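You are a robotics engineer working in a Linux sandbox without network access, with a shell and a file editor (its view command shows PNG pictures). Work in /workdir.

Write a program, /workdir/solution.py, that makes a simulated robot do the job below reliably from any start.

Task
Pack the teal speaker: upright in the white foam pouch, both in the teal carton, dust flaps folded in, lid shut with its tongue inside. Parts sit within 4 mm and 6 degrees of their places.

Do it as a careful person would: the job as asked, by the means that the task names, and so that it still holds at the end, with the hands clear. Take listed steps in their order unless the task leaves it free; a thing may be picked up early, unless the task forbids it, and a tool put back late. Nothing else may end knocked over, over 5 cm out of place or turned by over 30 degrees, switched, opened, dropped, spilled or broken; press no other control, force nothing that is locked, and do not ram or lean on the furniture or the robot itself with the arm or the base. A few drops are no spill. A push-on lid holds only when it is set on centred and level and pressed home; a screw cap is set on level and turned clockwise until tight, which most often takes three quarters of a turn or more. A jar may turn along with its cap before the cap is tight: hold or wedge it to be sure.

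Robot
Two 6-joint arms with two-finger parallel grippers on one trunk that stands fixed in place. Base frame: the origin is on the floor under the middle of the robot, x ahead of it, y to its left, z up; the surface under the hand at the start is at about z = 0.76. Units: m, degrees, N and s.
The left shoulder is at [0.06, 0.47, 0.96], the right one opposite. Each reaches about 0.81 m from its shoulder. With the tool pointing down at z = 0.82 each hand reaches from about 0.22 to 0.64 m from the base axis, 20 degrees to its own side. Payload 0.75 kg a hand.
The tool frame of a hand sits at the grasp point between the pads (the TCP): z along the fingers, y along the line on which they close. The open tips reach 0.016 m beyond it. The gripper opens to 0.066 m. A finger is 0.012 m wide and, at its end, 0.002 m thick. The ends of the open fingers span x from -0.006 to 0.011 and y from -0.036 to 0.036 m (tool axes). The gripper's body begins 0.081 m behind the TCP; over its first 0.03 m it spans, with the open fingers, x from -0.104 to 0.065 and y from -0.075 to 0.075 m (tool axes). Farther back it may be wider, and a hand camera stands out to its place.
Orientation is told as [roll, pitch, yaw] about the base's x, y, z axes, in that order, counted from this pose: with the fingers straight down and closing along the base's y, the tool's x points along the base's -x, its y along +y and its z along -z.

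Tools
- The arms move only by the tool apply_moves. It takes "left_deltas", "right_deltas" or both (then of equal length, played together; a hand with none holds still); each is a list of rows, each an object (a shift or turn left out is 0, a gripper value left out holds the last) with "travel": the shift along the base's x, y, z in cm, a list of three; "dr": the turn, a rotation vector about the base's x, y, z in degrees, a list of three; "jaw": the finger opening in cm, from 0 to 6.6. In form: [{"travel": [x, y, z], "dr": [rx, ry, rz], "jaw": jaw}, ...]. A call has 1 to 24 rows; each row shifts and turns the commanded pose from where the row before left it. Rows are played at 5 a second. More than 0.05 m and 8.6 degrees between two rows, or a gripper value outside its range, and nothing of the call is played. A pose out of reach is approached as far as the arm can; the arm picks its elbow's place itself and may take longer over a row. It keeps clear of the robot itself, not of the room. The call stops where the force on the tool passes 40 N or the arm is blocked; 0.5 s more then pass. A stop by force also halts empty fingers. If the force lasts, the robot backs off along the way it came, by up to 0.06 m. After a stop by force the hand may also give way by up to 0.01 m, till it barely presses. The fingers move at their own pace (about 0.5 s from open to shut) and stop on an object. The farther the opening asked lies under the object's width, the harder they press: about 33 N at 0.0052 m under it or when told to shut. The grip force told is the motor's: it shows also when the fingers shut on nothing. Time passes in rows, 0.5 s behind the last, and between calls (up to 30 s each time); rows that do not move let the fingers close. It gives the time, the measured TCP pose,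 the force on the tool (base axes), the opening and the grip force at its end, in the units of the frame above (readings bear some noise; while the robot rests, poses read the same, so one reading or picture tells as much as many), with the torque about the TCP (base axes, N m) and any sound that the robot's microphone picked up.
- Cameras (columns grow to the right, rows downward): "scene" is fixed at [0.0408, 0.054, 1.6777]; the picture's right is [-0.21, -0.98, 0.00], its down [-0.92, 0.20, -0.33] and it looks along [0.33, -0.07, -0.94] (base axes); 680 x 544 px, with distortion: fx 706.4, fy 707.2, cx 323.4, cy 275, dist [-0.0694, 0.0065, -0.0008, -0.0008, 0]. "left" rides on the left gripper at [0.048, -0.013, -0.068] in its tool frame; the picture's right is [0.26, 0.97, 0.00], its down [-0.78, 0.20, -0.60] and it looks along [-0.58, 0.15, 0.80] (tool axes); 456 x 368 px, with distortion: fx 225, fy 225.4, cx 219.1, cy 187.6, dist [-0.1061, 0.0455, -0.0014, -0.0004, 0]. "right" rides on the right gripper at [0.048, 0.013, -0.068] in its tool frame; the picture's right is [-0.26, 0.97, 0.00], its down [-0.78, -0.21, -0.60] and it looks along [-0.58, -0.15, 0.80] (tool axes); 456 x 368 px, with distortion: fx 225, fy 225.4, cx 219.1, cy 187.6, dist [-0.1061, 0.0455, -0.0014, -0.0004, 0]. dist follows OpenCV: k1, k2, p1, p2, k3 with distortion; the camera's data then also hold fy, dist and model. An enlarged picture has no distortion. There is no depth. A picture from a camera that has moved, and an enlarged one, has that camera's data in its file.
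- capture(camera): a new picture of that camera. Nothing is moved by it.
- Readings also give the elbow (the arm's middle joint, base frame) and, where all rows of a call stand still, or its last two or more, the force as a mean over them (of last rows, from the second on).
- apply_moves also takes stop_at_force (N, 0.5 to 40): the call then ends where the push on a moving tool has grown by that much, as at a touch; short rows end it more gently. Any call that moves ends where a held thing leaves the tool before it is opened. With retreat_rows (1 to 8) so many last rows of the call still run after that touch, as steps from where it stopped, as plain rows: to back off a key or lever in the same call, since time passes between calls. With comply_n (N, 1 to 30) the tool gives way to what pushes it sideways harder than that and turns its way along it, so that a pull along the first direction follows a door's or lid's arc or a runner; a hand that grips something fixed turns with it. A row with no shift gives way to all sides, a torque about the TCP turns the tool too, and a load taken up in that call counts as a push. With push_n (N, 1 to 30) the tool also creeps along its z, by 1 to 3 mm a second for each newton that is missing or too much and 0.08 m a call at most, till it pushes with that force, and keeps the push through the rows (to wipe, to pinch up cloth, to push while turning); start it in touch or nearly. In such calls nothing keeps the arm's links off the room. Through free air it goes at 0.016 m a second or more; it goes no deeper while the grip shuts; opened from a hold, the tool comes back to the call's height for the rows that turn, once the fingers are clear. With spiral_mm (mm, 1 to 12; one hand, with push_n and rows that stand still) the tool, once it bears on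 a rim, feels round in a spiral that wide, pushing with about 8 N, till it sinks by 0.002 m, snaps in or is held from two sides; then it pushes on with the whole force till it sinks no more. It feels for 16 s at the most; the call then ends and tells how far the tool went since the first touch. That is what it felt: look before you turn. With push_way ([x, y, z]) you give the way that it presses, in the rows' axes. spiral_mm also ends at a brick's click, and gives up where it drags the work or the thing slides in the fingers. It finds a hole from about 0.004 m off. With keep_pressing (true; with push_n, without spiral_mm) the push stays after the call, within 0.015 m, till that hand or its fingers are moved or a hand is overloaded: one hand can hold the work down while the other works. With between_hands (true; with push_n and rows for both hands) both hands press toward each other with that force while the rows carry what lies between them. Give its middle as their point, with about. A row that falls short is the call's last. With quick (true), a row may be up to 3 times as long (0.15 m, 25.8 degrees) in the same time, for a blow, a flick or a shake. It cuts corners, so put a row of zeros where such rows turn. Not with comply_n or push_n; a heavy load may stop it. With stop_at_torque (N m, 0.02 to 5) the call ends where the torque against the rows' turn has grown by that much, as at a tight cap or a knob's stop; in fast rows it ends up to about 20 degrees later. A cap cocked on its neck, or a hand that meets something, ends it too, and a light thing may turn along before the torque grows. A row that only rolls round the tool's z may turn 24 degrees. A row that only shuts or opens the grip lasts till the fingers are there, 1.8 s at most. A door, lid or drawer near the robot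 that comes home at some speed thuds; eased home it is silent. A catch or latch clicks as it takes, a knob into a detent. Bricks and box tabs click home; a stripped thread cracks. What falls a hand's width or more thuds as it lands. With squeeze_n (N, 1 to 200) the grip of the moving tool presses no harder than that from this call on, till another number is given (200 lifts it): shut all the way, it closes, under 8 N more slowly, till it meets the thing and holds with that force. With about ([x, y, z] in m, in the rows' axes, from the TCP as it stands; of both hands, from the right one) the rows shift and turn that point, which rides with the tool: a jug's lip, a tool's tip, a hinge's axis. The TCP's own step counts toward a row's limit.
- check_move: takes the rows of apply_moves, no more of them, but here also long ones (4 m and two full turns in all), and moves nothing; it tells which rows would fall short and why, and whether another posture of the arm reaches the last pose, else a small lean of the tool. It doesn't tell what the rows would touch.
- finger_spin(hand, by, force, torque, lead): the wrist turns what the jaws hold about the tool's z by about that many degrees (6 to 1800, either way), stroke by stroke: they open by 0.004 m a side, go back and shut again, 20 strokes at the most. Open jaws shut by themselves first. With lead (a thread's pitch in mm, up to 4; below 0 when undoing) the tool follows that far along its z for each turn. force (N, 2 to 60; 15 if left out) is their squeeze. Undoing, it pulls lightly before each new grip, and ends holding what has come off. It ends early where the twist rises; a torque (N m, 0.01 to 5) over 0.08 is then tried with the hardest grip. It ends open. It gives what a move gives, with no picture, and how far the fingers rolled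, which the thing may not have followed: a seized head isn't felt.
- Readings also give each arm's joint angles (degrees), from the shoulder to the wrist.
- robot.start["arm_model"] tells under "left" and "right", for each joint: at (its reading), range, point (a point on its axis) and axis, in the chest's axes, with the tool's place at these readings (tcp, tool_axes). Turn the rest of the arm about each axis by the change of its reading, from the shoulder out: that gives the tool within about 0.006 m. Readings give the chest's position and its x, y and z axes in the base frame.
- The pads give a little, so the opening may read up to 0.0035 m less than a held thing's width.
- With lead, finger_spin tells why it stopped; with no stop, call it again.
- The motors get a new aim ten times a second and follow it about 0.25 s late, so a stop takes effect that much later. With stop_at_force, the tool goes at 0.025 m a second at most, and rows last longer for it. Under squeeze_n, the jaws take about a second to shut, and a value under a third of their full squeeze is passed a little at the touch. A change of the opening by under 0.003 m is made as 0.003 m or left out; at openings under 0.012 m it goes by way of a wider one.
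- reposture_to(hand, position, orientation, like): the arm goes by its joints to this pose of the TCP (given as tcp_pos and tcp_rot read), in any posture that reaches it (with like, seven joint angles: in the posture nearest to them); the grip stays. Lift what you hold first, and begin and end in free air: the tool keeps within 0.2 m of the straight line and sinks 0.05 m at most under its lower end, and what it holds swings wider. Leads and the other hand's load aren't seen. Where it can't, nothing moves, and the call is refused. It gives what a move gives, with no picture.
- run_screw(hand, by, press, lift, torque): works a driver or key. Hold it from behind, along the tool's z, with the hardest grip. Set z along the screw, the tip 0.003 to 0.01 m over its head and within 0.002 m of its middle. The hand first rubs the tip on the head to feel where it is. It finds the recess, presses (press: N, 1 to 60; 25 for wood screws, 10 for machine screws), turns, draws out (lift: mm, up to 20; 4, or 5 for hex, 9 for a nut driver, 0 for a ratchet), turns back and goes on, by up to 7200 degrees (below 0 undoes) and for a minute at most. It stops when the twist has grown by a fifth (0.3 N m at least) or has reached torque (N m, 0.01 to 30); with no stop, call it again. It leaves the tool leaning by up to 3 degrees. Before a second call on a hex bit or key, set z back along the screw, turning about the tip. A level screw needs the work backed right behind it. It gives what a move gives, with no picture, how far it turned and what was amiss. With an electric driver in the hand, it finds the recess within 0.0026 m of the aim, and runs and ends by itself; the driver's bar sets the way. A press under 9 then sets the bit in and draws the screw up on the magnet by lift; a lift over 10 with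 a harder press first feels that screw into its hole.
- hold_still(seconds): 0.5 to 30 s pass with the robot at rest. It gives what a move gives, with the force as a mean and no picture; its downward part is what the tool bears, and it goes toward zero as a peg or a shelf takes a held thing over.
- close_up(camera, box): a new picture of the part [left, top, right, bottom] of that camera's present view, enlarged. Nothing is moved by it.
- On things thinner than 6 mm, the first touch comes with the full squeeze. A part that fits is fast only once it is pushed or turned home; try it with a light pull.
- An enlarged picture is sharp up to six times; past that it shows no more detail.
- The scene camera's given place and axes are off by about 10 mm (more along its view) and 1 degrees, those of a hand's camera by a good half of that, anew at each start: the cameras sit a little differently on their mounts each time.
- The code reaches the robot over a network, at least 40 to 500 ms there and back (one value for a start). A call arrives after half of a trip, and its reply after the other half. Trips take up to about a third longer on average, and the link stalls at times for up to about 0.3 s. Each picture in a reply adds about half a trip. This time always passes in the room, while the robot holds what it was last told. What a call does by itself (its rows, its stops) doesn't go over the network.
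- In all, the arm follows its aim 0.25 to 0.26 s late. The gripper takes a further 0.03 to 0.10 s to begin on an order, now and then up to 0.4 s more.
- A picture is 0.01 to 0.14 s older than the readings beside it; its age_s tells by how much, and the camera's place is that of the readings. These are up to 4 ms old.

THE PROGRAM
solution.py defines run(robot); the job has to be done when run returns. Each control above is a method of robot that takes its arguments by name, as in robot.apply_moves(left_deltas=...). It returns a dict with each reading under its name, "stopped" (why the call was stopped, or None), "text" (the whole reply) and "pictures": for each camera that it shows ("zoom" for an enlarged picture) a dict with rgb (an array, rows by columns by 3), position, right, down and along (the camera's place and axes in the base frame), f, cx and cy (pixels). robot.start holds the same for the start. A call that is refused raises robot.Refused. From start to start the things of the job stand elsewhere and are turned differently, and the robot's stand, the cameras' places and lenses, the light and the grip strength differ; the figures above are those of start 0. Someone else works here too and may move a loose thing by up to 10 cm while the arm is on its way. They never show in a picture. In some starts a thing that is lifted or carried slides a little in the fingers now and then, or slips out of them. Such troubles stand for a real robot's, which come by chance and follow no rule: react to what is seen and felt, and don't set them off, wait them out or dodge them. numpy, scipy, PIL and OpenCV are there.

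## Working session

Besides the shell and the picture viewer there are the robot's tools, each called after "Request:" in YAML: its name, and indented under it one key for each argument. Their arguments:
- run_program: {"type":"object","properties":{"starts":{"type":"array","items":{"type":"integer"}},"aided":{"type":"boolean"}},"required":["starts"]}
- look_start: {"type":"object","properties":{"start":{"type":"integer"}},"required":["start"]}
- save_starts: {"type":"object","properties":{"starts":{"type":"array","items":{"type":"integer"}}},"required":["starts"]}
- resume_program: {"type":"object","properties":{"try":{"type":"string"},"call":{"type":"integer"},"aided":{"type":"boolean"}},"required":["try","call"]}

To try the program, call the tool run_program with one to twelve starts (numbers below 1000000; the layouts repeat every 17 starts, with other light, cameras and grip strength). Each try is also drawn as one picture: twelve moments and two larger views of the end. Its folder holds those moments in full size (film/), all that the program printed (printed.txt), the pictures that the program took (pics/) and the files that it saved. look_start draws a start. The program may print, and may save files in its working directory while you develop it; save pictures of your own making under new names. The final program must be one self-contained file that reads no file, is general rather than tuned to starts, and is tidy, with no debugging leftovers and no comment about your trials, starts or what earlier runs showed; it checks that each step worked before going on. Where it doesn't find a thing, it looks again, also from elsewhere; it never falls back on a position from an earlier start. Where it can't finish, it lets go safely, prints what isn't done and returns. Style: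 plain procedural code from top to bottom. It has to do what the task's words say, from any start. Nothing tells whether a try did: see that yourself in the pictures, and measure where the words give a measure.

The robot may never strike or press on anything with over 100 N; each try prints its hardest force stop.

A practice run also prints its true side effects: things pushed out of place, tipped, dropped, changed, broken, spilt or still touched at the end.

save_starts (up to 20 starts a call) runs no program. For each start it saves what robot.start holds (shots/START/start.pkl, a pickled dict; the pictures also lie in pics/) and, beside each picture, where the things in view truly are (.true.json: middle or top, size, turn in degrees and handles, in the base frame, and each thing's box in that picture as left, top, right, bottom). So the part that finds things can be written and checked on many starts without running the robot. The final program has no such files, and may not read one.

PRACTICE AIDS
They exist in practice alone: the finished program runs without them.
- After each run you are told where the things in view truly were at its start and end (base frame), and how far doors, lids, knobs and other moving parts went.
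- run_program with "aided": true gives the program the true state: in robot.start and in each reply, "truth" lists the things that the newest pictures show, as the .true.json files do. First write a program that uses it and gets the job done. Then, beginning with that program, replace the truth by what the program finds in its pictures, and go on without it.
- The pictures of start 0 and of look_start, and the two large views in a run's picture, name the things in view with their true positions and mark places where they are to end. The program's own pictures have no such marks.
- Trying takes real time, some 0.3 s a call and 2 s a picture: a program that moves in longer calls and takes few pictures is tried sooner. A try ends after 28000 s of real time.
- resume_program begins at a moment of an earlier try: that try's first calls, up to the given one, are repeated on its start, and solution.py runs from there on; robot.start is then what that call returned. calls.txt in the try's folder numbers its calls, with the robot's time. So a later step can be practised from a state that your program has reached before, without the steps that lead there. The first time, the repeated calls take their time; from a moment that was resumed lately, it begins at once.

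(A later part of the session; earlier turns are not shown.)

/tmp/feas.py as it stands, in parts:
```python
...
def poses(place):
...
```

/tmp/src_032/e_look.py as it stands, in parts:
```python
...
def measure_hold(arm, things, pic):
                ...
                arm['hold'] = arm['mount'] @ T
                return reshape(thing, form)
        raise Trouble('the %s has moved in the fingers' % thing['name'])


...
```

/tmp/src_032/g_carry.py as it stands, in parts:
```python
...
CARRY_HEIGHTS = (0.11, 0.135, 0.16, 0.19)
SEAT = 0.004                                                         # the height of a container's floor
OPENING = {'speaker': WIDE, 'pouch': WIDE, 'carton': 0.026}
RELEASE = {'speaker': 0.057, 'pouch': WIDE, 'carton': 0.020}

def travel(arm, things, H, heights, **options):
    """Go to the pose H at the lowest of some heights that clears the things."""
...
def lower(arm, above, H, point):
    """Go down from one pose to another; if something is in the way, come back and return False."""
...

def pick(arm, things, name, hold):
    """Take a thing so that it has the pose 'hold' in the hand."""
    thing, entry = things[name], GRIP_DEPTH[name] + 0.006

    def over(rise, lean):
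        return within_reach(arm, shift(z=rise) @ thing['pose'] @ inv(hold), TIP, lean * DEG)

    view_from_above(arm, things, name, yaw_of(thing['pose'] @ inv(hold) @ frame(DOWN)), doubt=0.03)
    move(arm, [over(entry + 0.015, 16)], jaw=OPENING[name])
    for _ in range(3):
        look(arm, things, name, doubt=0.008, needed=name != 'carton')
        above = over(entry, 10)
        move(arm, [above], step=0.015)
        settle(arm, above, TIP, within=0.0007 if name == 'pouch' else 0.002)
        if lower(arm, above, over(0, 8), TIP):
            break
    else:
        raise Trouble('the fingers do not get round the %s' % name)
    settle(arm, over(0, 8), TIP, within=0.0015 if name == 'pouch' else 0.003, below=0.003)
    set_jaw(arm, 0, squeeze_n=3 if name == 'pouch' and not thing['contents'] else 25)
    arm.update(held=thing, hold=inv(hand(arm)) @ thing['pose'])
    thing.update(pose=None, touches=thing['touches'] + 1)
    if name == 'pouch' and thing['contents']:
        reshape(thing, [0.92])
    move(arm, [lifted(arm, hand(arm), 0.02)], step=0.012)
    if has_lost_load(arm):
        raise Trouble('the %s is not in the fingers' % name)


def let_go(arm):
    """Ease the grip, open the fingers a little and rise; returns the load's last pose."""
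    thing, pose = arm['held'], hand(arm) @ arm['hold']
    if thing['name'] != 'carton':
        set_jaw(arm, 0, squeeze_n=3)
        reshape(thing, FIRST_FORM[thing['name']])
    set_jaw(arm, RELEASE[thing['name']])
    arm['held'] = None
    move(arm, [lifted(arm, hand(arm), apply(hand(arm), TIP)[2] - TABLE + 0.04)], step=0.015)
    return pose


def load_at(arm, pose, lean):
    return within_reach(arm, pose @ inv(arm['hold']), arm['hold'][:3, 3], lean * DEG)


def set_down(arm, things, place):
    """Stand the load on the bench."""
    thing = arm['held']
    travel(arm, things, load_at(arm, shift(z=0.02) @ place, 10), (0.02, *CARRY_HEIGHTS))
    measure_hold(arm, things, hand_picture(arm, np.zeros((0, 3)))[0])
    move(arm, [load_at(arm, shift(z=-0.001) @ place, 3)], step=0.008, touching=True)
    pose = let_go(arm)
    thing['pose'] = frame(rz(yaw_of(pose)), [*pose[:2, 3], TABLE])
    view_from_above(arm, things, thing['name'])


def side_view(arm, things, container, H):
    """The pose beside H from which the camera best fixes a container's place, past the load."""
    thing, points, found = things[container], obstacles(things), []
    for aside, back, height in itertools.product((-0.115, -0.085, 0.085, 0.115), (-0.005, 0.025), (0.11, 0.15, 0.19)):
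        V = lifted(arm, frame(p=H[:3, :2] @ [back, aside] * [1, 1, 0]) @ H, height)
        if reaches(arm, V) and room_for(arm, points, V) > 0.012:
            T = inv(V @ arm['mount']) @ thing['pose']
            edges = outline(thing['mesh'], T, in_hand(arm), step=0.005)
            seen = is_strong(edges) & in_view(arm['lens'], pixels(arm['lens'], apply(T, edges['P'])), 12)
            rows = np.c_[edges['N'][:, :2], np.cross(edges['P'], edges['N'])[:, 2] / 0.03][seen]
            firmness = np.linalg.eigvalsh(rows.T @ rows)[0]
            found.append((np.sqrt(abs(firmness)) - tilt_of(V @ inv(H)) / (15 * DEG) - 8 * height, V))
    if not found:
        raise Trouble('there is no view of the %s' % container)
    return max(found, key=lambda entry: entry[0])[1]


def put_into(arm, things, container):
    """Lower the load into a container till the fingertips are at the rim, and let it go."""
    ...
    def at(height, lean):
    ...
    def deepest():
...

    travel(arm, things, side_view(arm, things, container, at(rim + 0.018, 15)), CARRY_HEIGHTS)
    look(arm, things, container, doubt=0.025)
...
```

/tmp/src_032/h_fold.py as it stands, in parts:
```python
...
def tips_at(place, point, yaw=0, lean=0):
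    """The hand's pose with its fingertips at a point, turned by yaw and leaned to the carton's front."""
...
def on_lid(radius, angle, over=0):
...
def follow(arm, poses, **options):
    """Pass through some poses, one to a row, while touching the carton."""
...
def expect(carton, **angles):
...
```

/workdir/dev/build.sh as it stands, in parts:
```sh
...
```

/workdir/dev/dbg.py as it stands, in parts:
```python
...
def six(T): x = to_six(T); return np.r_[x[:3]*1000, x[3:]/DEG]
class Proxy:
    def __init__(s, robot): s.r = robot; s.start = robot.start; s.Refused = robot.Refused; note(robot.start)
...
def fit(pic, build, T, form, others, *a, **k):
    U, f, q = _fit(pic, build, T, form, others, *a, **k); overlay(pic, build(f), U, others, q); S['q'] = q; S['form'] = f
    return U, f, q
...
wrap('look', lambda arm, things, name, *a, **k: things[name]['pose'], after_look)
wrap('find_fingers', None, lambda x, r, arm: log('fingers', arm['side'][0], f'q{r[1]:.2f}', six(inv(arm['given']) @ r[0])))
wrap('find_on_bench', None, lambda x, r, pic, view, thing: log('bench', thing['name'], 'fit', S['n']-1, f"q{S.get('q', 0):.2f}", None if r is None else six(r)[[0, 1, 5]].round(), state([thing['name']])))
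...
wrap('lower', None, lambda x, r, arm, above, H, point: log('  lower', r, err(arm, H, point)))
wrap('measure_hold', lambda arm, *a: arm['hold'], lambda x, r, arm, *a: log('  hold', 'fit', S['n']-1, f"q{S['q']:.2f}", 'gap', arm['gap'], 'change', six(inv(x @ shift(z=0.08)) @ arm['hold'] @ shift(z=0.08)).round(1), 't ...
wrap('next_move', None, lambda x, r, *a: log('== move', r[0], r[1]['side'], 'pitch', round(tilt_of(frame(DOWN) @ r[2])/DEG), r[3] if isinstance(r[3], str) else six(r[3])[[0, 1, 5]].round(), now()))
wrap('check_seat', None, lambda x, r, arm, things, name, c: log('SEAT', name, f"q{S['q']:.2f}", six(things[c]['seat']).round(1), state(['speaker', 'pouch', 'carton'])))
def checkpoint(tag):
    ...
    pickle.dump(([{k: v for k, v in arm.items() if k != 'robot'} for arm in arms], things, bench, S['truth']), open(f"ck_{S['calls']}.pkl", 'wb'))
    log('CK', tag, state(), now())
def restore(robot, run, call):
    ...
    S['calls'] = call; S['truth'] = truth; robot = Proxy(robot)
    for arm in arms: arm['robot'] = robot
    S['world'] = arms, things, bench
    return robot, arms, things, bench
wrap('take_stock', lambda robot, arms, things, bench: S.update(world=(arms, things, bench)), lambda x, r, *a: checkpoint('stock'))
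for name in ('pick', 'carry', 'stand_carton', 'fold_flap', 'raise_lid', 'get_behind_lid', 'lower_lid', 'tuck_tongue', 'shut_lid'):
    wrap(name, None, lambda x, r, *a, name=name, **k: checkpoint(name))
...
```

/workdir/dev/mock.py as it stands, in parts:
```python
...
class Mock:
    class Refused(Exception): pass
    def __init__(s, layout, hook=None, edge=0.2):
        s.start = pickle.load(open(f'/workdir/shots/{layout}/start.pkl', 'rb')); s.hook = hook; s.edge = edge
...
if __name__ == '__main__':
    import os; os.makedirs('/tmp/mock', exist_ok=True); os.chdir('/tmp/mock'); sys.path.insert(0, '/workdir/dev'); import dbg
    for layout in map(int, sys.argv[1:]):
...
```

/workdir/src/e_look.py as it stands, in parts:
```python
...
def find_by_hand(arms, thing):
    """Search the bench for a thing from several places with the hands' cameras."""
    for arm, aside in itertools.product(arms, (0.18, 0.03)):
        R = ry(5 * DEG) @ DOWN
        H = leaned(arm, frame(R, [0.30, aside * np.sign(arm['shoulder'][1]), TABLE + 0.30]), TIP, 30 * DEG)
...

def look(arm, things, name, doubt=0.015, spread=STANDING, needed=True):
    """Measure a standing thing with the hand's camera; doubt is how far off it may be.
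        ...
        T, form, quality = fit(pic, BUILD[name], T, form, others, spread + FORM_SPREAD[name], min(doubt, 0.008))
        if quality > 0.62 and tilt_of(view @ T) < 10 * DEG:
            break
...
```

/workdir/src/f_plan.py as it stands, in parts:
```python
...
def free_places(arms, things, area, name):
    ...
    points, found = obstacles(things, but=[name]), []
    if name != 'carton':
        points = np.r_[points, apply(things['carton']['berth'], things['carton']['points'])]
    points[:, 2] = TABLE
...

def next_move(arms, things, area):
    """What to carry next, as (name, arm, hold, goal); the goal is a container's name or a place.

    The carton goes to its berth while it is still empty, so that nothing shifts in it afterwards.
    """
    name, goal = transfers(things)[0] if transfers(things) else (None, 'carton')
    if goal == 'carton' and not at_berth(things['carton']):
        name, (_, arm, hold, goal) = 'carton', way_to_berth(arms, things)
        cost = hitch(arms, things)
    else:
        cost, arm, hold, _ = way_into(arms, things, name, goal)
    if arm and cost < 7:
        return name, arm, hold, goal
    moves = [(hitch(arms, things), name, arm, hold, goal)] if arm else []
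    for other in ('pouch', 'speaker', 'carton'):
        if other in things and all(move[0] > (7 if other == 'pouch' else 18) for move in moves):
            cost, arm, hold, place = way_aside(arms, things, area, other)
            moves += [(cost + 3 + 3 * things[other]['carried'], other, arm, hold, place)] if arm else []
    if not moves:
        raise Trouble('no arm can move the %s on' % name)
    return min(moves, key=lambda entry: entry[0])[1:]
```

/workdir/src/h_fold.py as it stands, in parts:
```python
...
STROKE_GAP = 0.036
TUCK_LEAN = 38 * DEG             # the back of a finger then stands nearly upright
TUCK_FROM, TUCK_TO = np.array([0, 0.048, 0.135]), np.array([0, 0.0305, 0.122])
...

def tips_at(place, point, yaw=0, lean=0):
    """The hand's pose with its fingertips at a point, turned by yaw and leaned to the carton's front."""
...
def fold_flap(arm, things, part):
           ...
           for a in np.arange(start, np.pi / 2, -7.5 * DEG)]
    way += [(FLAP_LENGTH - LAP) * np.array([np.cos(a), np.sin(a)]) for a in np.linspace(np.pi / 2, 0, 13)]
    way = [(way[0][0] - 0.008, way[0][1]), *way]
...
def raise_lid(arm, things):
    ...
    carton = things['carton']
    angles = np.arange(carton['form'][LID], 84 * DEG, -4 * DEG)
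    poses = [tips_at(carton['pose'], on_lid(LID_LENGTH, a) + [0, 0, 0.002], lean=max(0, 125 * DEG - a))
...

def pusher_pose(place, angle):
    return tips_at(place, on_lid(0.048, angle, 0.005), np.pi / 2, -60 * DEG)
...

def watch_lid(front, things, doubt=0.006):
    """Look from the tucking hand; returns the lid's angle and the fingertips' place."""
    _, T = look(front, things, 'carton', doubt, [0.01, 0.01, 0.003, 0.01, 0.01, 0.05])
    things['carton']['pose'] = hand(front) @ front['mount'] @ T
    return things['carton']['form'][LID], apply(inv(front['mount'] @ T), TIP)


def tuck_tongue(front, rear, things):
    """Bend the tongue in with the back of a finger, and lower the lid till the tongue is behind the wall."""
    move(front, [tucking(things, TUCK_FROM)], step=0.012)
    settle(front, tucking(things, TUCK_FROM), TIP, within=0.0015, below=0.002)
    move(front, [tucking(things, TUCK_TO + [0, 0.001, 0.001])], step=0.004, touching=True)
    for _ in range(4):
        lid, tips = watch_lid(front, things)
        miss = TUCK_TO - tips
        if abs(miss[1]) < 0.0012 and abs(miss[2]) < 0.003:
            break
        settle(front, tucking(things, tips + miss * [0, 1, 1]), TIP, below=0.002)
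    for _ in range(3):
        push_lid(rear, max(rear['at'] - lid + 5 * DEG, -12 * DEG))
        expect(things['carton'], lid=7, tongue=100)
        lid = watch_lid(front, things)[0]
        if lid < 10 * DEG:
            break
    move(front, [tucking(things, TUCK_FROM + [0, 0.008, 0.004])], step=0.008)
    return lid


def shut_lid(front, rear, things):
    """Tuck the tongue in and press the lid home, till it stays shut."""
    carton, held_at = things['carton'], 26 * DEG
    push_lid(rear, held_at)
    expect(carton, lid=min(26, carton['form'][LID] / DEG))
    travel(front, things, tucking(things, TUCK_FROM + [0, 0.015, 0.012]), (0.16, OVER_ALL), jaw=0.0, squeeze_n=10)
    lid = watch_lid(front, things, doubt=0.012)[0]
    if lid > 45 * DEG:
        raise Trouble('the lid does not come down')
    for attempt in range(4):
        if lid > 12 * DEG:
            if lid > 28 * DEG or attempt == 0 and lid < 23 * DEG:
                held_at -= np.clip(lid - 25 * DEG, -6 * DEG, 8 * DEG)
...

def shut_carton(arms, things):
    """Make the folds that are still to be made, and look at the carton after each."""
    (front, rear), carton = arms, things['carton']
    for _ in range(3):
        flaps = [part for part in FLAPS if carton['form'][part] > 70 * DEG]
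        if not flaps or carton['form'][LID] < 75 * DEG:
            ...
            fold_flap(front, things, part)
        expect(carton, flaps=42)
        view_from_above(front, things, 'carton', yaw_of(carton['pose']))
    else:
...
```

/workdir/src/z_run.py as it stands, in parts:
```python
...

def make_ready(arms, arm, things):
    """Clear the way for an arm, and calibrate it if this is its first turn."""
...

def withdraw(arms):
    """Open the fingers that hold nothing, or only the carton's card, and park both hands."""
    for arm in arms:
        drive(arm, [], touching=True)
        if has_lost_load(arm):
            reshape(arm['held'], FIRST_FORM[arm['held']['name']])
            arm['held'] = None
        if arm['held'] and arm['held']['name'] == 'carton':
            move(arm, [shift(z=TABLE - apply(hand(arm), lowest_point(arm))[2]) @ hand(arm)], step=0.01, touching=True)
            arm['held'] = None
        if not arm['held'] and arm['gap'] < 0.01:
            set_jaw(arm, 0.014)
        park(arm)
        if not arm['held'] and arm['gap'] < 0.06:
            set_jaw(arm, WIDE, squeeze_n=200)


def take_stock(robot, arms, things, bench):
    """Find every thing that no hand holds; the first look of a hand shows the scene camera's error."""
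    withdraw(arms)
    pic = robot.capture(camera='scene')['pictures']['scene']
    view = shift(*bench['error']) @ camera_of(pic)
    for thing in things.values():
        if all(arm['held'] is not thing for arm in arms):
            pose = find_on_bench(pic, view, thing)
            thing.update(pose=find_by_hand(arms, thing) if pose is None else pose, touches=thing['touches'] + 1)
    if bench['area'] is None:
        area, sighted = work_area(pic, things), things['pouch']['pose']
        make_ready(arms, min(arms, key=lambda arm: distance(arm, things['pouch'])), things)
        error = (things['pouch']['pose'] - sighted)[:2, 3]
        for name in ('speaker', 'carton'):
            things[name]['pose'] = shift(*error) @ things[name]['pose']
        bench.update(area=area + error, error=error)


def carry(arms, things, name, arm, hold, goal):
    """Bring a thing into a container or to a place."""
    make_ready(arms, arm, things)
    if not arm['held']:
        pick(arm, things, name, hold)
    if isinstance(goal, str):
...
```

```bash
cd /workdir; cat > dev/ed.py <<'E'
def sub(path, old, new, count=1):
    path='/workdir/src/'+path; s=open(path).read(); assert s.count(old)>=1, (path, old); open(path,'w').write(s.replace(old,new,count))
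def between(path, a, b, new):
    path='/workdir/src/'+path; s=open(path).read(); i=s.index(a); j=s.index(b,i+1) if b else len(s); open(path,'w').write(s[:i]+new+s[j:])
E
python3 - <<'E'
import sys; sys.path.insert(0,'/workdir/dev')
from ed import *
between('f_plan.py', "def next_move", None, '''def next_move(arms, things, area):
    """What to carry next, as (name, arm, hold, goal); the goal is a container's name or a place.

    The carton goes to its berth while it is still empty, so that nothing shifts in it afterwards.
    """
    name, goal = transfers(things)[0] if transfers(things) else (None, 'carton')
    cost, arm, hold, _ = way_into(arms, things, name, goal) if name else (np.inf, None, None, None)
    if not at_berth(things['carton']) and (goal == 'carton' or cost > 7):
        way = way_to_berth(arms, things)
        if way[1] and name == 'speaker':
            return 'carton', *way[1:]
        if goal == 'carton':
            name, cost, (arm, hold, goal) = 'carton', hitch(arms, things), way[1:]
    if arm and cost < 7:
        return name, arm, hold, goal
    moves = [(hitch(arms, things), name, arm, hold, goal)] if arm else []
    for other in ('pouch', 'speaker', 'carton'):
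        if other in things and all(move[0] > (7 if other == 'pouch' else 12) for move in moves):
            cost, arm, hold, place = way_aside(arms, things, area, other)
            moves += [(cost + 3 + 3 * things[other]['carried'], other, arm, hold, place)] if arm else []
    if not moves:
        raise Trouble('no arm can move the %s on' % name)
    return min(moves, key=lambda entry: entry[0])[1:]


''')

sub('g_carry.py', "RELEASE = {", "LIFT = {'speaker': 0.02, 'pouch': 0.02, 'carton': 0.006}             # over the free bench\nRELEASE = {")
between('g_carry.py', "def pick(", "def load_at", '''def pick(arm, things, name, hold):
    """Take a thing so that it has the pose 'hold' in the hand."""
    thing, entry = things[name], GRIP_DEPTH[name] + 0.006

    def over(rise, lean):
        return within_reach(arm, shift(z=rise) @ thing['pose'] @ inv(hold), TIP, lean * DEG)

    view_from_above(arm, things, name, yaw_of(thing['pose'] @ inv(hold) @ frame(DOWN)), doubt=0.03)
    if room(obstacles(things, but=[name]), over(0, 8), HAND_BOXES) < 0.001:
        raise Trouble('there is no room for the hand round the %s' % name)
    move(arm, [over(entry + 0.015, 16)], jaw=OPENING[name])
    for _ in range(3):
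        look(arm, things, name, doubt=0.008, needed=name != 'carton')
        above = over(entry, 10)
        move(arm, [above], step=0.015)
        settle(arm, above, TIP, within=0.0007 if name == 'pouch' else 0.002)
        if lower(arm, above, over(0, 8), TIP):
            break
    else:
        raise Trouble('the fingers do not get round the %s' % name)
    settle(arm, over(0, 8), TIP, within=0.003 if name == 'carton' else 0.0013, below=0.004)
    set_jaw(arm, 0, squeeze_n=25 if name == 'speaker' or thing['contents'] else 3 if name == 'pouch' else 12)
    arm.update(held=thing, hold=inv(hand(arm)) @ thing['pose'], origin=thing['pose'])
    thing.update(pose=None, touches=thing['touches'] + 1)
    if name == 'pouch' and thing['contents']:
        reshape(thing, [0.92])
    move(arm, [lifted(arm, hand(arm), LIFT[name])], step=0.012)
    check_load(arm)


def let_go(arm):
    """Open the fingers a little and rise; returns the load's last pose."""
    name, pose = arm['held']['name'], hand(arm) @ arm['hold']
    if EASE and name != 'carton':
        set_jaw(arm, 0, squeeze_n=EASE)
    set_jaw(arm, RELEASE[name])
    forget_load(arm)
    move(arm, [lifted(arm, hand(arm), apply(hand(arm), TIP)[2] - TABLE + 0.04)], step=0.015)
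    return pose


''')
sub('g_carry.py', "RELEASE = {", "EASE = 8\nRELEASE = {")
between('g_carry.py', "def set_down", "def put_into", '''def set_down(arm, things, place):
    """Stand the load on the bench."""
    thing, lift = arm['held'], LIFT[arm['held']['name']]
    travel(arm, things, load_at(arm, shift(z=lift) @ place, 10), (lift, *CARRY_HEIGHTS))
    measure_hold(arm, things, hand_picture(arm, np.zeros((0, 3)))[0])
    move(arm, [load_at(arm, shift(z=-0.0015) @ place, 3)], step=0.008, touching=True)
    pose = let_go(arm)
    thing.update(pose=frame(rz(yaw_of(pose)), [*pose[:2, 3], TABLE]), carried=thing['carried'] + 1)
    view_from_above(arm, things, thing['name'])


def side_view(arm, things, container, H):
    """The pose beside H from which the camera best fixes a container's place past the load, and how firmly."""
    thing, points, found = things[container], obstacles(things), [(-np.inf, 0, H)]
    for aside, back, height in itertools.product((-0.115, -0.085, 0.085, 0.115), (-0.035, -0.005, 0.025),
                                                 (0.11, 0.15, 0.19)):
        V = lifted(arm, frame(p=H[:3, :2] @ [back, aside] * [1, 1, 0]) @ H, height)
        if reaches(arm, V) and room_for(arm, points, V) > 0.012:
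            T = inv(V @ arm['mount']) @ thing['pose']
            edges = outline(thing['mesh'], T, in_hand(arm), step=0.005)
            seen = is_strong(edges) & in_view(arm['lens'], pixels(arm['lens'], apply(T, edges['P'])), 12)
            rows = np.c_[edges['N'][:, :2], np.cross(edges['P'], edges['N'])[:, 2] / 0.03][seen]
            firmness = np.sqrt(abs(np.linalg.eigvalsh(rows.T @ rows)[0]))
            found.append((firmness - tilt_of(V @ inv(H)) / (15 * DEG) - 8 * height, firmness, V))
    return max(found, key=lambda entry: entry[0])[1:]


''')
between('g_carry.py', "    travel(arm, things, side_view", None, '''    firmness, beside = side_view(arm, things, container, at(rim + 0.018, 15))
    if firmness > 2:
        travel(arm, things, beside, CARRY_HEIGHTS)
        look(arm, things, container, doubt=0.006)
    travel(arm, things, at(rim + 0.018, 15), CARRY_HEIGHTS)
    for _ in range(3):
        if not measure_hold(arm, things, hand_picture(arm, np.zeros((0, 3)))[0]):
            raise Trouble('the %s has moved in the fingers' % thing['name'])
        foot, above = arm['hold'][:3, 3], at(rim + 0.008, 8)
        move(arm, [above])
        settle(arm, above, foot, within=0.0012)
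        if lower(arm, above, at(rim - 0.012, 6), foot):
            break
    else:
        raise Trouble('the %s does not enter the %s' % (thing['name'], container))
    target['touches'] += 1
    if not lower(arm, at(rim - 0.012, 6), shift(z=0.004) @ deepest(), foot):
        raise Trouble('the %s sticks in the %s' % (thing['name'], container))
    look(arm, things, container, doubt=0.004, needed=False)
    settle(arm, deepest(), arm['hold'][:3, 3], within=0.001)
    let_go(arm)
    if not is_seated(arm, things, thing['name'], container):
        raise Trouble('the %s is not seen in the %s' % (thing['name'], container))


def is_seated(arm, things, name, container):
    """See by the speaker's top whether a thing sits in its container; if so, it is a part of that from now on."""
    thing, target = things[name], things[container]
    thing['pose'] = None
    pic, T = view_from_above(arm, things, container)
    wrap = [moved(thing['mesh'], shift(z=SEAT))] if name == 'pouch' else []
    others = in_hand(arm) + [moved(mesh, T) for mesh in (target['mesh'], *wrap)]
    meant = shift(z=SEAT * (1 + len(wrap)))

    def top(edges):
        return is_strong(edges) & (edges['P'][:, 2] > HEIGHT['speaker'] - 0.008)

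    U, _, quality = max((fit(pic, speaker_mesh, T @ meant @ flip, np.zeros(0), others, [0.01] * 3 + [0.03] * 3, 0.006, top)
                         for flip in FLIPS), key=lambda entry: entry[2])
    seat = inv(T) @ U
    if quality < 0.5 or abs(seat[2, 3] - meant[2, 3]) > 0.008:
        return False
    target['contents'] = [moved(speaker_mesh(), seat), *wrap]
    del things[name]
    return True


''')

# ---- folding
between('h_fold.py', "TUCK_LEAN =", "def tips_at", '''TUCK_LEAN = 28 * DEG             # the back of a finger then stands nearly upright
TUCK_LID = 21 * DEG              # the lid's angle while the tongue is bent in
BEFORE_LID = np.array([0, 0.065, 0.147])
SHUT = 3 * DEG


''')
sub('h_fold.py', "for a in np.linspace(np.pi / 2, 0, 13)]", "for a in np.r_[90:10:-7.5, 9, 5, 2, 0] * DEG]")
between('h_fold.py', "    angles = np.arange(carton['form'][LID], 84", "def pusher_pose", '''    poses = []
    for angle in np.arange(carton['form'][LID], 84 * DEG, -4 * DEG):
        lean = max(28 * DEG, 125 * DEG - angle)
        poses.append(tips_at(carton['pose'], on_lid(LID_LENGTH, angle), lean=lean) @ shift(z=-0.0035))
    approach(arm, things, poses[0], -0.035 * poses[0][:3, 2], 0.026)
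    set_jaw(arm, 0, squeeze_n=6)
    follow(arm, poses[1:], rest=10)
    set_jaw(arm, 0.05)
    expect(carton, lid=105, tongue=52)
    move(arm, [drawn_back(arm, 0.05)])


''')
between('h_fold.py', "def watch_lid", "def shut_carton", '''def watch_lid(front, things, doubt=0.006):
    """Look from the tucking hand; returns the lid's angle and the fingertips' place."""
    _, T = look(front, things, 'carton', doubt, [0.01, 0.01, 0.003, 0.01, 0.01, 0.05], least=0.5)
    things['carton']['pose'] = hand(front) @ front['mount'] @ T
    return things['carton']['form'][LID], apply(inv(front['mount'] @ T), TIP)


def tuck_tongue(front, rear, things):
    """Bend the tongue in with the back of a finger, and lower the lid till the tongue is behind the wall.

    The finger follows the arc of the tongue's edge, which would not slide on it. Returns the lid's angle.
    """
    carton = things['carton']
    arc = [on_lid(LID_LENGTH, TUCK_LID) + rx(TUCK_LID - bend) @ [0, TONGUE_LENGTH, 0] - [0, 0, 0.0045]
           for bend in np.linspace(np.clip(carton['form'][TONGUE], 20 * DEG, 55 * DEG) - 5 * DEG, 103 * DEG, 10)]
    move(front, [tucking(things, arc[0] + [0, 0.008, 0.001])], step=0.012)
    settle(front, tucking(things, arc[0] + [0, 0.008, 0.001]), TIP, within=0.0015, below=0.003)
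    watch_lid(front, things)
    follow(front, [tucking(things, point) for point in [arc[0] + [0, 0.004, 0], *arc]], rest=1)
    expect(carton, tongue=100)
    for _ in range(4):
        lid, tips = watch_lid(front, things)
        miss = (arc[-1] - tips) * [0, 1, 1]
        if -0.0015 < miss[1] < 0.003 and abs(miss[2]) < 0.003:
            break
        nudge(front, carton['pose'][:3, :3] @ np.clip(miss, -0.003, 0.003))
    for most in (20 * DEG, 5 * DEG):
        push_lid(rear, rear['at'] - min(lid - 5 * DEG, most))
        expect(carton, lid=7)
        lid = watch_lid(front, things)[0]
        if lid < 10 * DEG:
            break
    if lid > 11.5 * DEG:
        push_lid(rear, rear['at'] + lid)
    move(front, [tucking(things, arc[-1] + [0, 0.012, 0.002]), tucking(things, BEFORE_LID)], step=0.008)
    return lid


def shut_lid(front, rear, things):
    """Tuck the tongue in and press the lid home, till it stays shut."""
    carton, clear = things['carton'], 26 * DEG
    push_lid(rear, clear)
    expect(carton, lid=min(26, carton['form'][LID] / DEG))
    travel(front, things, tucking(things, BEFORE_LID), (0.16, OVER_ALL), jaw=0.0, squeeze_n=10)
    lid = watch_lid(front, things, doubt=0.012)[0]
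    if lid > 45 * DEG:
        raise Trouble('the lid does not come down')
    for attempt in range(4):
        if lid > 12 * DEG:
            for _ in range(3):
                if lid > TUCK_LID + 1.5 * DEG or lid < TUCK_LID - 3.5 * DEG:
                    push_lid(rear, rear['at'] - np.clip(lid - TUCK_LID, -5 * DEG, 12 * DEG))
                    lid = watch_lid(front, things)[0]
            clear = rear['at'] + 6 * DEG
            lid = tuck_tongue(front, rear, things)
            if lid < 11.5 * DEG:
                push_lid(rear, rear['at'] - lid - 4 * DEG)
        else:
            push_lid(rear, clear - (31 + 2 * attempt) * DEG)
        push_lid(rear, clear)
        expect(carton, lid=0, tongue=88)
        front['robot'].hold_still(seconds=3)
        lid = watch_lid(front, things)[0]
        if lid < SHUT:
            return
    raise Trouble('the lid does not stay shut')


''')
sub('h_fold.py', """        expect(carton, flaps=42)
        view_from_above(front, things, 'carton', yaw_of(carton['pose']))""", """        expect(carton, flaps=42)
        view_from_above(front, things, 'carton', yaw_of(carton['pose']) + np.pi / 2)""")
sub('e_look.py', "spread=STANDING, needed=True):", "spread=STANDING, needed=True, least=0.62):")
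sub('e_look.py', "if quality > 0.62 and tilt_of(view @ T)", "if quality > least and tilt_of(view @ T)")

# ---- the job
between('z_run.py', "def withdraw", None, '''def withdraw(arms):
    """Open the fingers that hold nothing, and park both hands; the carton is stood down where it is."""
    for arm in arms:
        drive(arm, [], touching=True)
        if arm['held'] and arm['held']['name'] == 'carton':
            move(arm, [shift(z=TABLE - apply(hand(arm), lowest_point(arm))[2]) @ hand(arm)], step=0.01, touching=True)
            let_go(arm)
        if arm['held'] and arm['gap'] < 0.03:
            forget_load(arm)
        if not arm['held'] and arm['gap'] < 0.01:
            set_jaw(arm, 0.014)
        park(arm)
        if not arm['held'] and arm['gap'] < 0.06:
            set_jaw(arm, WIDE, squeeze_n=200)


def empty_hands(arms, things, area):
    """Set down what a hand still holds, at a free place or else where it came from."""
    for arm in arms:
        if arm['held']:
            place = way_aside([arm], things, area, arm['held']['name'])[3]
            set_down(arm, things, arm['origin'] if place is None else place)


def survey(arms, things, bench, pic):
    """Lay out the work area; the first look of a hand shows the scene camera's error."""
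    area, sighted = work_area(pic, things), things['pouch']['pose']
    make_ready(arms, nearest(arms, things['pouch']), things)
    error = (things['pouch']['pose'] - sighted)[:2, 3]
    for name in ('speaker', 'carton'):
        things[name]['pose'] = shift(*error) @ things[name]['pose']
    bench.update(area=area + error, error=error)
    things['carton']['berth'] = frame(rz(5 * DEG), [max(0.35, bench['area'][0, 0] + 0.062), 0.135, TABLE])


def take_stock(robot, arms, things, bench):
    """Find every thing anew, also one that has dropped into its container, and free the hands."""
    withdraw(arms)
    pic = robot.capture(camera='scene')['pictures']['scene']
    view, first = shift(*bench['error']) @ camera_of(pic), dict(transfers(things)[:1])
    for name, thing in list(things.items())[::-1]:
        if any(arm['held'] is thing for arm in arms):
            continue
        pose = find_on_bench(pic, view, thing)
        thing['touches'] += 1
        if name in first and bench['area'] is not None:
            container = things[first[name]]
            if pose is None or norm((pose - container['pose'])[:2, 3]) < 0.04:
                arm = nearest(arms, container)
                make_ready(arms, arm, things)
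                if is_seated(arm, things, name, first[name]):
                    continue
        thing['pose'] = find_by_hand(arms, thing) if pose is None else pose
    if bench['area'] is None:
        survey(arms, things, bench, pic)
    empty_hands(arms, things, bench['area'])


def carry(arms, things, name, arm, hold, goal):
    """Bring a thing into a container, which the hand first measures with its view free, or to a place."""
    make_ready(arms, arm, things)
    if isinstance(goal, str):
        place = best_way([(0, arm, hold)], obstacles({}), [things[goal]['pose'] @ flip for flip in FLIPS],
                         (HEIGHT[goal], HEIGHT[goal] / 3))[3]
        view_from_above(arm, things, goal, None if place is None else yaw_of(place @ inv(hold) @ frame(DOWN)), 0.03)
        pick(arm, things, name, hold)
        put_into(arm, things, goal)
    else:
        pick(arm, things, name, hold)
        set_down(arm, things, goal)


def pack(arms, things, area):
    """Put the speaker into the pouch and the pouch into the carton, and have that at its berth."""
    carton = things['carton']
    for _ in range(9):
        if not transfers(things) and (at_berth(carton) or carton['form'][LID] < 120 * DEG):
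            return
        carry(arms, things, *next_move(arms, things, area))
    raise Trouble('the things were moved about to no end')


def run(robot):
    arms, things = [new_arm(robot, side) for side in ('left', 'right')], new_things()
    bench, done = dict(area=None, error=np.zeros(2)), False
    for _ in range(8):
        try:
            take_stock(robot, arms, things, bench)
            pack(arms, things, bench['area'])
            for arm in arms[::-1]:
                make_ready(arms, arm, things)
            shut_carton(arms, things)
            done = True
            break
        except (Trouble, robot.Refused) as trouble:
            print('Going on from a new look:', trouble)
    try:
        withdraw(arms)
        empty_hands(arms, things, bench['area'])
        withdraw(arms)
    except (Trouble, robot.Refused) as trouble:
        print('The hands are not clear:', trouble)
    if not done:
        undone = ['the %s is not in the %s' % pair for pair in transfers(things)]
        print('Not done: ' + ', '.join(undone + ['the carton is not shut']))
''')
sub('z_run.py', "def make_ready", '''def nearest(arms, thing):
    return min((arm for arm in arms if not arm['held']), key=lambda arm: distance(arm, thing))


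def make_ready''')
sub('h_fold.py', """    (front, rear), carton = arms, things['carton']
""", """    (front, rear), carton = arms, things['carton']
    view_from_above(front, things, 'carton', yaw_of(carton['pose']), doubt=0.03)
""")
sub('e_look.py', """    for arm, aside in itertools.product(arms, (0.18, 0.03)):
""", """    for arm in arms:
        park(arm)
    for arm, aside in itertools.product(arms, (0.18, 0.03)):
""")
E
tail -c 200 src/h_fold.py; sh dev/build.sh; python3 dev/plan_test.py | sed -n '1,4p;13p;16p'
python3 - <<'E'
p='/workdir/dev/dbg.py'; s=open(p).read()
s=s.replace("""lambda x, r, arm: log('fingers', arm['side'][0], f'q{r[1]:.2f}', six(inv(arm['given']) @ r[0])))""","""lambda x, r, arm: log('fingers', arm['side'][0], f'q{S["q"]:.2f}', six(inv(arm['given']) @ arm['mount'])[:3]))""")
s=s.replace("""wrap('check_seat', None, lambda x, r, arm, things, name, c: log('SEAT', name, f"q{S['q']:.2f}", six(things[c]['seat']).round(1), state(['speaker', 'pouch', 'carton'])))""",
"""def rel(a, b):
    if a not in S['truth'] or b not in S['truth']: return ''
    x = six(inv(true_pose(b)) @ true_pose(a)); return np.r_[x[:3], (x[5]+90) % 180-90].round(1)
wrap('is_seated', None, lambda x, r, arm, things, name, c: log('SEAT', name, r, 'q', np.round(S['qs'][-2:], 2), 'seen', ((things[c]['contents'][0]['V']-speaker_mesh()['V']).mean(0)*1000).round(1) if r else '', 'true', rel('speaker', 'pouch'), rel('pouch', 'carton') if c == 'carton' else ''))
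wrap('side_view', None, lambda x, r, *a: log('  side view firmness', round(r[0], 1)))
wrap('nudge', None, lambda x, r, arm, step: log('  nudge', (step*1000).round(1)))
wrap('survey', None, lambda x, r, arms, things, bench, pic: log('area', bench['area'].ravel().round(3)*1000, 'error', bench['error']*1000))""")
s=s.replace("S['q'] = q; S['form'] = f","S['q'] = q; S['form'] = f; S.setdefault('qs', []).append(q)")
s=s.replace("'pick', 'carry', 'stand_carton',","'pick', 'carry',")
s=s.replace("""log('CK', tag, state(), now())""","""log('CK', tag, state(), *(('IN', rel('speaker', 'pouch'), rel('pouch', 'carton')) if len(things) == 1 else ()), now())""")
s=s.replace("""            return r
        return call""","""            if S['clock'] > S.get('limit', 9e9) and not S.get('over'): S['over'] = True; raise TimeUp()
            return r
        return call""")
s=s.replace("class Proxy:","class TimeUp(Exception): pass\nclass Proxy:")
s=s.replace("lambda x, r, arm, *a: log('  hold', 'fit',","lambda x, r, arm, *a: log('  hold', r, 'fit',")
open(p,'w').write(s)
E
cat > dev/sol_dbg.py <<'E'
import sys, os; sys.path.insert(0, '/workdir/dev')
import dbg
def run(robot):
    dbg.S['limit'] = 620
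    dbg.m.EASE = 8 if int(robot.start['left_tcp_pos'][0] * 1e4) % 2 else 0
    dbg.log('EASE', dbg.m.EASE)
    try: dbg.m.run(dbg.Proxy(robot))
    except dbg.TimeUp: print('time up')
    dbg.log('END', dbg.state(), dbg.now())
E
sed -i "s/def __init__(s, layout, hook=None, edge=0.2)/def __init__(s, layout, hook=None, edge=0.2)/" dev/mock.py
(time python3 dev/mock.py 1) 2>&1 | tail -12; grep -v "settle\|bench" /tmp/mock/dbg.txt | cut -c1-170 | tail -75
```

```text
se Trouble('the lid was not raised')
    park(front)
    get_behind_lid(rear, things)
    if carton['form'][LID] > 58 * DEG:
        lower_lid(front, rear, things)
    shut_lid(front, rear, things)


0  | spe>pou r p10 c1.5 | pou>(0.26,-0.06,-90) r p0 | car>(0.35,+0.14,5) l p0 | pou>car l p0 c0.3 [0.5s]
1  | spe>pou r p0 c2.0 | pou>(0.38,-0.05,180) r p0 | car>(0.39,+0.14,5) l p0 | pou>car l p20 c3.3 [0.6s]
2  | car>(0.35,+0.14,5) l p0 | car>(0.28,+0.01,-60) l p0 | car>(0.35,+0.14,5) l p0 | car>(0.28,+0.01,-60) l p0 | car>(0.35,+0.14,5) l p0 | car>(0.28,+0.01,-60) l p0 | car>(0.35,+0.14,5) l p0 | car>(0.28,+0.01,-60) l p0 LOOP [16.1s]
3  | spe>pou r p10 c2.1 | pou>(0.29,-0.05,150) r p0 | pou>car l p0 c0.3 [0.4s]
12  | spe>pou r p10 c1.6 | pou>(0.26,-0.06,-90) r p20 | car>(0.35,+0.14,5) l p0 | pou>car l p0 c0.3 [0.4s]
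15  | car>(0.35,+0.14,5) l p0 | pou>(0.31,-0.08,-90) r p0 | spe>pou r p20 c3.7 | pou>car l p10 c1.5 [0.6s]
1 t=298 calls=182 ['speaker falls 19 into pouch', 'pouch falls -1 into None', 'carton falls 0 into None', 'pouch falls 49 into carton'] spe [-0.0, 0.5, 4.0, -0.3] pou [0.6, -0.0, 4.0, 0.1] folds [ 0.  0.  0. 88.]

real	0m18.192s
user	0m24.882s
sys	0m0.428s
[79] look l pouch fit 53 q1.00 change [-0. -0.  0.  0.] tilt [0. 0.] vs truth [ 0. -0.  0.]
[81] look l carton fit 54 q0.99 change [0.2 0.7 0.  0. ] tilt [0.  0.1] vs truth [-0.1  0.   0. ] folds [131.7 132.  140.9 100. ] 
[83] look l carton fit 55 q1.00 change [ 0.3 -0.  -0.1 -0. ] tilt [-0. -0.] vs truth [-0.3 -0.  -0.1] folds [132.4 132.  141.  100. ] 
[85]   lower True [ 0.5  0.7 -0.3]
[86]   jaw 0 {'squeeze_n': 12} 0.001 None
[87] CK pick car [463, 147, 824] -169 t1 pou [407, -47, 805] 180 t0 spe [407, -48, 806] 180 t0 t=122.0 real=12
[90]   hold True fit 55 q1.00 gap 0.001 change [-0.  0. -0. -0. -0.  0.] tips [-0.6 33.4 99. ]
[92]   jaw 0.02 {} 0.02 None
[95] look l carton fit 56 q0.99 change [-0.4 -0.7 -0.1  0.1] tilt [-0.1 -0. ] vs truth [-0.   0.1 -0.1] folds [131.6 132.1 141.  100. ] 
[95] CK carry car [419, 134, 818] 5 t0 pou [407, -47, 805] 180 t0 spe [407, -48, 806] 180 t0 t=135.4 real=12
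[95] == move pouch left pitch 20 carton t=135.4 real=12
[97] look l carton fit 57 q0.99 change [-0.1 -0.   0.  -0. ] tilt [-0.1 -0. ] vs truth [-0.1  0.  -0.1] folds [131.7 132.1 141.  100. ] 
[100] look l pouch fit 58 q1.00 change [ 0.1  0.   0.  -0. ] tilt [-0.  0.] vs truth [-0.  -0.1  0. ]
[102] look l pouch fit 59 q1.00 change [-0.1 -0.1  0.   0. ] tilt [ 0. -0.] vs truth [ 0.1 -0.   0. ]
[106]   lower True [-0.5 -0.6  1.3]
[107]   jaw 0 {'squeeze_n': 25} 0.062 None
[108] CK pick car [419, 134, 818] 5 t0 pou [407, -48, 823] 180 t0 spe [407, -48, 824] 179 t0 t=154.3 real=12
[108]   side view firmness 2.8
[111]   hold True fit 60 q1.00 gap 0.062 change [-0.3 -0.4 -0.2 -0.1 -0.   0.1] tips [ 0.9  0.6 70.9]
[111] look l carton fit 61 q1.00 change [-0.3 -0.  -0.   0. ] tilt [-0.  0.] vs truth [-0.4 -0.1 -0.1]
[113]   hold True fit 62 q1.00 gap 0.062 change [ 0. -0.  0. -0.  0.  0.] tips [ 0.9  0.6 70.9]
[116]   lower True [ 2.  -0.9  1.1]
[117]   lower True [-2.3  1.  -2. ]
[118]   hold True fit 63 q1.00 gap 0.062 change [-0. -0.  0.  0. -0. -0.] tips [ 0.9  0.6 70.9]
[118] look l carton fit 64 q1.00 change [ 0.2  0.1  0.  -0. ] tilt [-0.  0.] vs truth [-0.1  0.  -0. ]
[120]   jaw 0 {'squeeze_n': 8} 0.062 None
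[121]   jaw 0.066 {} 0.066 None
[124] look l carton fit 65 q0.99 change [-0. -0.  0. -0.] tilt [-0.1 -0. ] vs truth [-0.1 -0.  -0. ] folds [131.6 132.  141.  100. ] 
[124] SEAT pouch True q [0.95 0.56] seen [0.5 0.4 7.7] true [-0.   0.5  4.   0. ] [ 0.6 -0.   4.   0. ]
[124] CK carry car [419, 134, 818] 5 t0 pou [420, 134, 809] 5 t0 spe [420, 134, 811] 5 t0 IN [-0.   0.5  4.   0. ] [ 0.6 -0.   4.   0. ] t=178.5 real=13
[127] look l carton fit 68 q0.98 change [-0. -0. -0. -0.] tilt [-0.1 -0. ] vs truth [-0.1 -0.  -0. ] folds [131.7 132.  141.  100. ] 
[130]   follow miss [-0.5 -0.5  0.8] elbow 72
[130] CK fold_flap car [419, 134, 818] 5 t0 pou [420, 134, 809] 5 t0 spe [420, 134, 811] 5 t0 IN [-0.   0.5  4.   0. ] [ 0.6 -0.   4.   0. ] t=195.4 real=14
[134]   follow miss [ 0.1  0.5 -0.5] elbow 78
[134] CK fold_flap car [419, 134, 818] 5 t0 pou [420, 134, 809] 5 t0 spe [420, 134, 811] 5 t0 IN [-0.   0.5  4.   0. ] [ 0.6 -0.   4.   0. ] t=206.6 real=14
[137] look l carton fit 69 q1.00 change [-0.   0.2  0.  -0. ] tilt [0. 0.] vs truth [-0.2  0.1 -0. ] folds [ 18.7  37.4 141.2 100. ] 
[140]   jaw 0 {'squeeze_n': 6} 0.0 None
[141]   follow miss [-0.9  0.8 -3.1] elbow 97
[142]   jaw 0.05 {} 0.05 None
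[143] CK raise_lid car [419, 134, 818] 5 t0 pou [420, 134, 809] 5 t0 spe [420, 134, 811] 5 t0 IN [-0.   0.5  4.   0. ] [ 0.6 -0.   4.   0. ] t=230.7 real=14
[145] look l carton fit 70 q1.00 change [-0.1 -0.2  0.1  0. ] tilt [ 0. -0.] vs truth [-0.2 -0.1  0.1] folds [ 18.   37.9 105.   52.5] 
[148] look r carton fit 71 q0.99 change [0.2 0.1 0.1 0.1] tilt [-0. -0.] vs truth [-0.1  0.1  0.1] folds [ 18.   38.  105.   52.5] 
[150] CK get_behind_lid car [419, 134, 818] 5 t0 pou [420, 134, 809] 5 t0 spe [420, 134, 811] 5 t0 IN [-0.   0.5  4.   0. ] [ 0.6 -0.   4.   0. ] t=244.5 real=16
[154]   follow miss [-0.   0.3  0.6] elbow 54
[154]   push 46.0 tips [ -0.   -3.9 156.6] F [0, 0, 0]
[155] CK lower_lid car [419, 134, 818] 5 t0 pou [420, 134, 809] 5 t0 spe [420, 134, 811] 5 t0 IN [-0.   0.5  4.   0. ] [ 0.6 -0.   4.   0. ] t=260.5 real=16
[156]   follow miss [ 0.2 -0.  -0. ] elbow 50
[156]   push 26.0 tips [  0.2   6.9 143.5] F [0, 0, 0]
[158] look l carton fit 72 q0.94 change [-0.  -0.2 -0.2  0. ] tilt [-0.1  0.2] vs truth [-0.2 -0.3 -0.2] folds [ 5.   0.1 26.2 52.6] 
[158]   watch lid 26.2 tips [ -2.9  65.9 146.9]
[159]   follow miss [ 0.3  0.  -0.1] elbow 50
[159]   push 20.8 tips [  0.3   9.1 139.6] F [0, 0, 0]
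[160] look l carton fit 73 q0.93 change [-0.1  0.4  0.  -0. ] tilt [-0.1  0.2] vs truth [-0.2 -0.2 -0.1] folds [ 9.   0.1 20.7 61.9] 
[160]   watch lid 20.7 tips [ -2.9  65.8 146.9]
[163] look l carton fit 74 q0.96 change [-0.1  0.4  0.  -0.1] tilt [-0.   0.1] vs truth [-0.2 -0.2 -0.1] folds [ 9.   0.1 20.7 55.6] 
[163]   watch lid 20.7 tips [  0.8  49.8 132.8]
[164]   follow miss [ 1.  -0.5  1. ] elbow 103
[165] look l carton fit 75 q0.95 change [0.1 0.3 0.1 0.1] tilt [-0.   0.1] vs truth [-0.1 -0.1 -0. ] folds [13.5  0.1 20.7 52. ] 
[165]   watch lid 20.7 tips [  1.   29.9 122.4]
[166]   follow miss [ 0.6 -0.3 -0.3] elbow 49
[166]   push 5.1 tips [  0.6  13.  126.9] F [0, 0, 0]
[167] look l carton fit 76 q0.86 change [-0.1  0.1  0.  -0. ] tilt [-0.   0.1] vs truth [-0.1 -0.1 -0. ] folds [  9.1   0.1   4.5 100.1] 
[167]   watch lid 4.5 tips [  1.   29.9 122.4]
[168] CK tuck_tongue car [419, 134, 818] 5 t0 pou [420, 134, 809] 5 t0 spe [420, 134, 811] 5 t0 IN [-0.   0.5  4.   0. ] [ 0.6 -0.   4.   0. ] t=278.2 real=17
[169]   follow miss [-0.2 -1.  -2.5] elbow 49
[169]   push -3.4 tips [ -0.3  13.2 117.6] F [0, 0, 0]
[170]   follow miss [ 0.6 -1.5 -5.9] elbow 51
[170]   push 26.8 tips [  0.4   5.1 138.2] F [0, 0, 0]
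[172] look l carton fit 77 q0.97 change [-0.   0.  -0.1 -0. ] tilt [-0.   0.2] vs truth [-0.1 -0.3 -0.1] folds [ 0.   0.1  0.1 88.2] 
[172]   watch lid 0.1 tips [ -0.7  66.3 143.5]
[172] CK shut_lid car [419, 134, 818] 5 t0 pou [420, 134, 809] 5 t0 spe [420, 134, 811] 5 t0 IN [-0.   0.5  4.   0. ] [ 0.6 -0.   4.   0. ] t=281.7 real=18
[174]   jaw 0.014 {} 0.014000000000000002 None
[176]   jaw 0.066 {'squeeze_n': 200} 0.066 None
[178]   jaw 0.014 {} 0.014000000000000002 None
[180]   jaw 0.066 {'squeeze_n': 200} 0.066 None
```

```bash
cd /workdir; python3 - <<'E'
import sys; sys.path.insert(0,'/workdir/dev')
from ed import *
between('f_plan.py', "    name, goal = transfers(things)[0] if", "    if arm and cost < 7:", '''    name, goal = transfers(things)[0] if transfers(things) else (None, 'carton')
    if goal == 'carton' and not at_berth(things['carton']):
        name, cost, (arm, hold, goal) = 'carton', hitch(arms, things), way_to_berth(arms, things)[1:]
    else:
        cost, arm, hold, _ = way_into(arms, things, name, goal)
''')
sub('f_plan.py', "    if name != 'carton':\n        points = np.r_", "    if name == 'pouch':\n        points = np.r_")
E
sh dev/build.sh; python3 dev/plan_test.py | sed -n '3p;16p'
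cat > dev/plan_rand.py <<'E'
import sys; sys.path.insert(0,'/workdir/dev')
from plan_test import *
rng = np.random.default_rng(int(sys.argv[1]))
for k in range(int(sys.argv[2])):
    s = k % 17; things = layout(s); area = area_of(s, things); name = rng.choice(['speaker', 'speaker', 'pouch', 'carton'])
    for _ in range(100):
        a = rng.uniform(0, 7); d = rng.uniform(0.05, 0.1); P = shift(d*np.cos(a), d*np.sin(a)) @ things[name]['pose'] @ frame(rz(rng.uniform(-.3, .3)))
        feet = apply(P, rounded(*HALF_SIZE[name], 0, 0))
        if feet[:, 0].min() > area[0, 0] and feet[:, 0].max() < area[0, 0]+0.27 and room(obstacles(things, but=[name]), P, boxes_of(things[name])) > 0.015: break
    things[name]['pose'] = P; o = play(things, area)
    if 'FAIL' in o or 'LOOP' in o or o.count('|') > 5 or any(float(c) > 7 for c in __import__('re').findall(r' c(\d+\.\d)', o)): print(s, name, P[:2, 3].round(2), round(yaw_of(P)/DEG), o, flush=True)
E
(python3 dev/plan_rand.py 1 51 > /tmp/p1.txt &  python3 dev/plan_rand.py 2 51 > /tmp/p2.txt; wait); cat /tmp/p1.txt /tmp/p2.txt | cut -c1-260
```

```text
2  | pou>(0.26,-0.15,90) r p0 | spe>(0.25,+0.07,-90) l p20 | spe>pou r p0 c0.3 | car>(0.35,+0.14,5) l p0 | pou>car l p20 c3.0 [7.6s]
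15  | pou>(0.31,-0.08,-90) r p0 | spe>pou r p20 c3.7 | car>(0.35,+0.14,5) l p0 | pou>car l p10 c1.5 [0.7s]
2 carton [0.29 0.01] 40  | car>(0.28,+0.01,-60) l p0 | pou>(0.30,-0.15,90) r p20 | spe>(0.45,-0.01,-90) l p20 | spe>pou r p10 c1.5 | car>(0.35,+0.14,5) l p0 | pou>car l p20 c6.0 [20.2s]
15 speaker [ 0.47 -0.07] 112  | car>(0.33,+0.08,-60) l p0 | car>(0.33,+0.08,-60) l p0 | car>(0.33,+0.08,-60) l p0 | car>(0.33,+0.08,-60) l p0 | car>(0.33,+0.08,-60) l p0 | car>(0.33,+0.08,-60) l p0 | car>(0.33,+0.08,-60) l p0 | car>(0.33,+0.08,-60) l p0 LOOP [
2 carton [0.32 0.07] 50  | car>(0.28,+0.01,-60) l p0 | pou>(0.30,-0.15,90) r p20 | spe>(0.45,-0.01,-90) l p20 | spe>pou r p10 c1.5 | car>(0.35,+0.14,5) l p0 | pou>car l p20 c6.0 [19.4s]
6 speaker [ 0.41 -0.02] -24  | pou>(0.31,-0.10,90) r p0 | spe>pou r p20 c8.2 | car>(0.35,+0.14,5) l p0 | pou>car l p20 c2.8 [9.7s]
```

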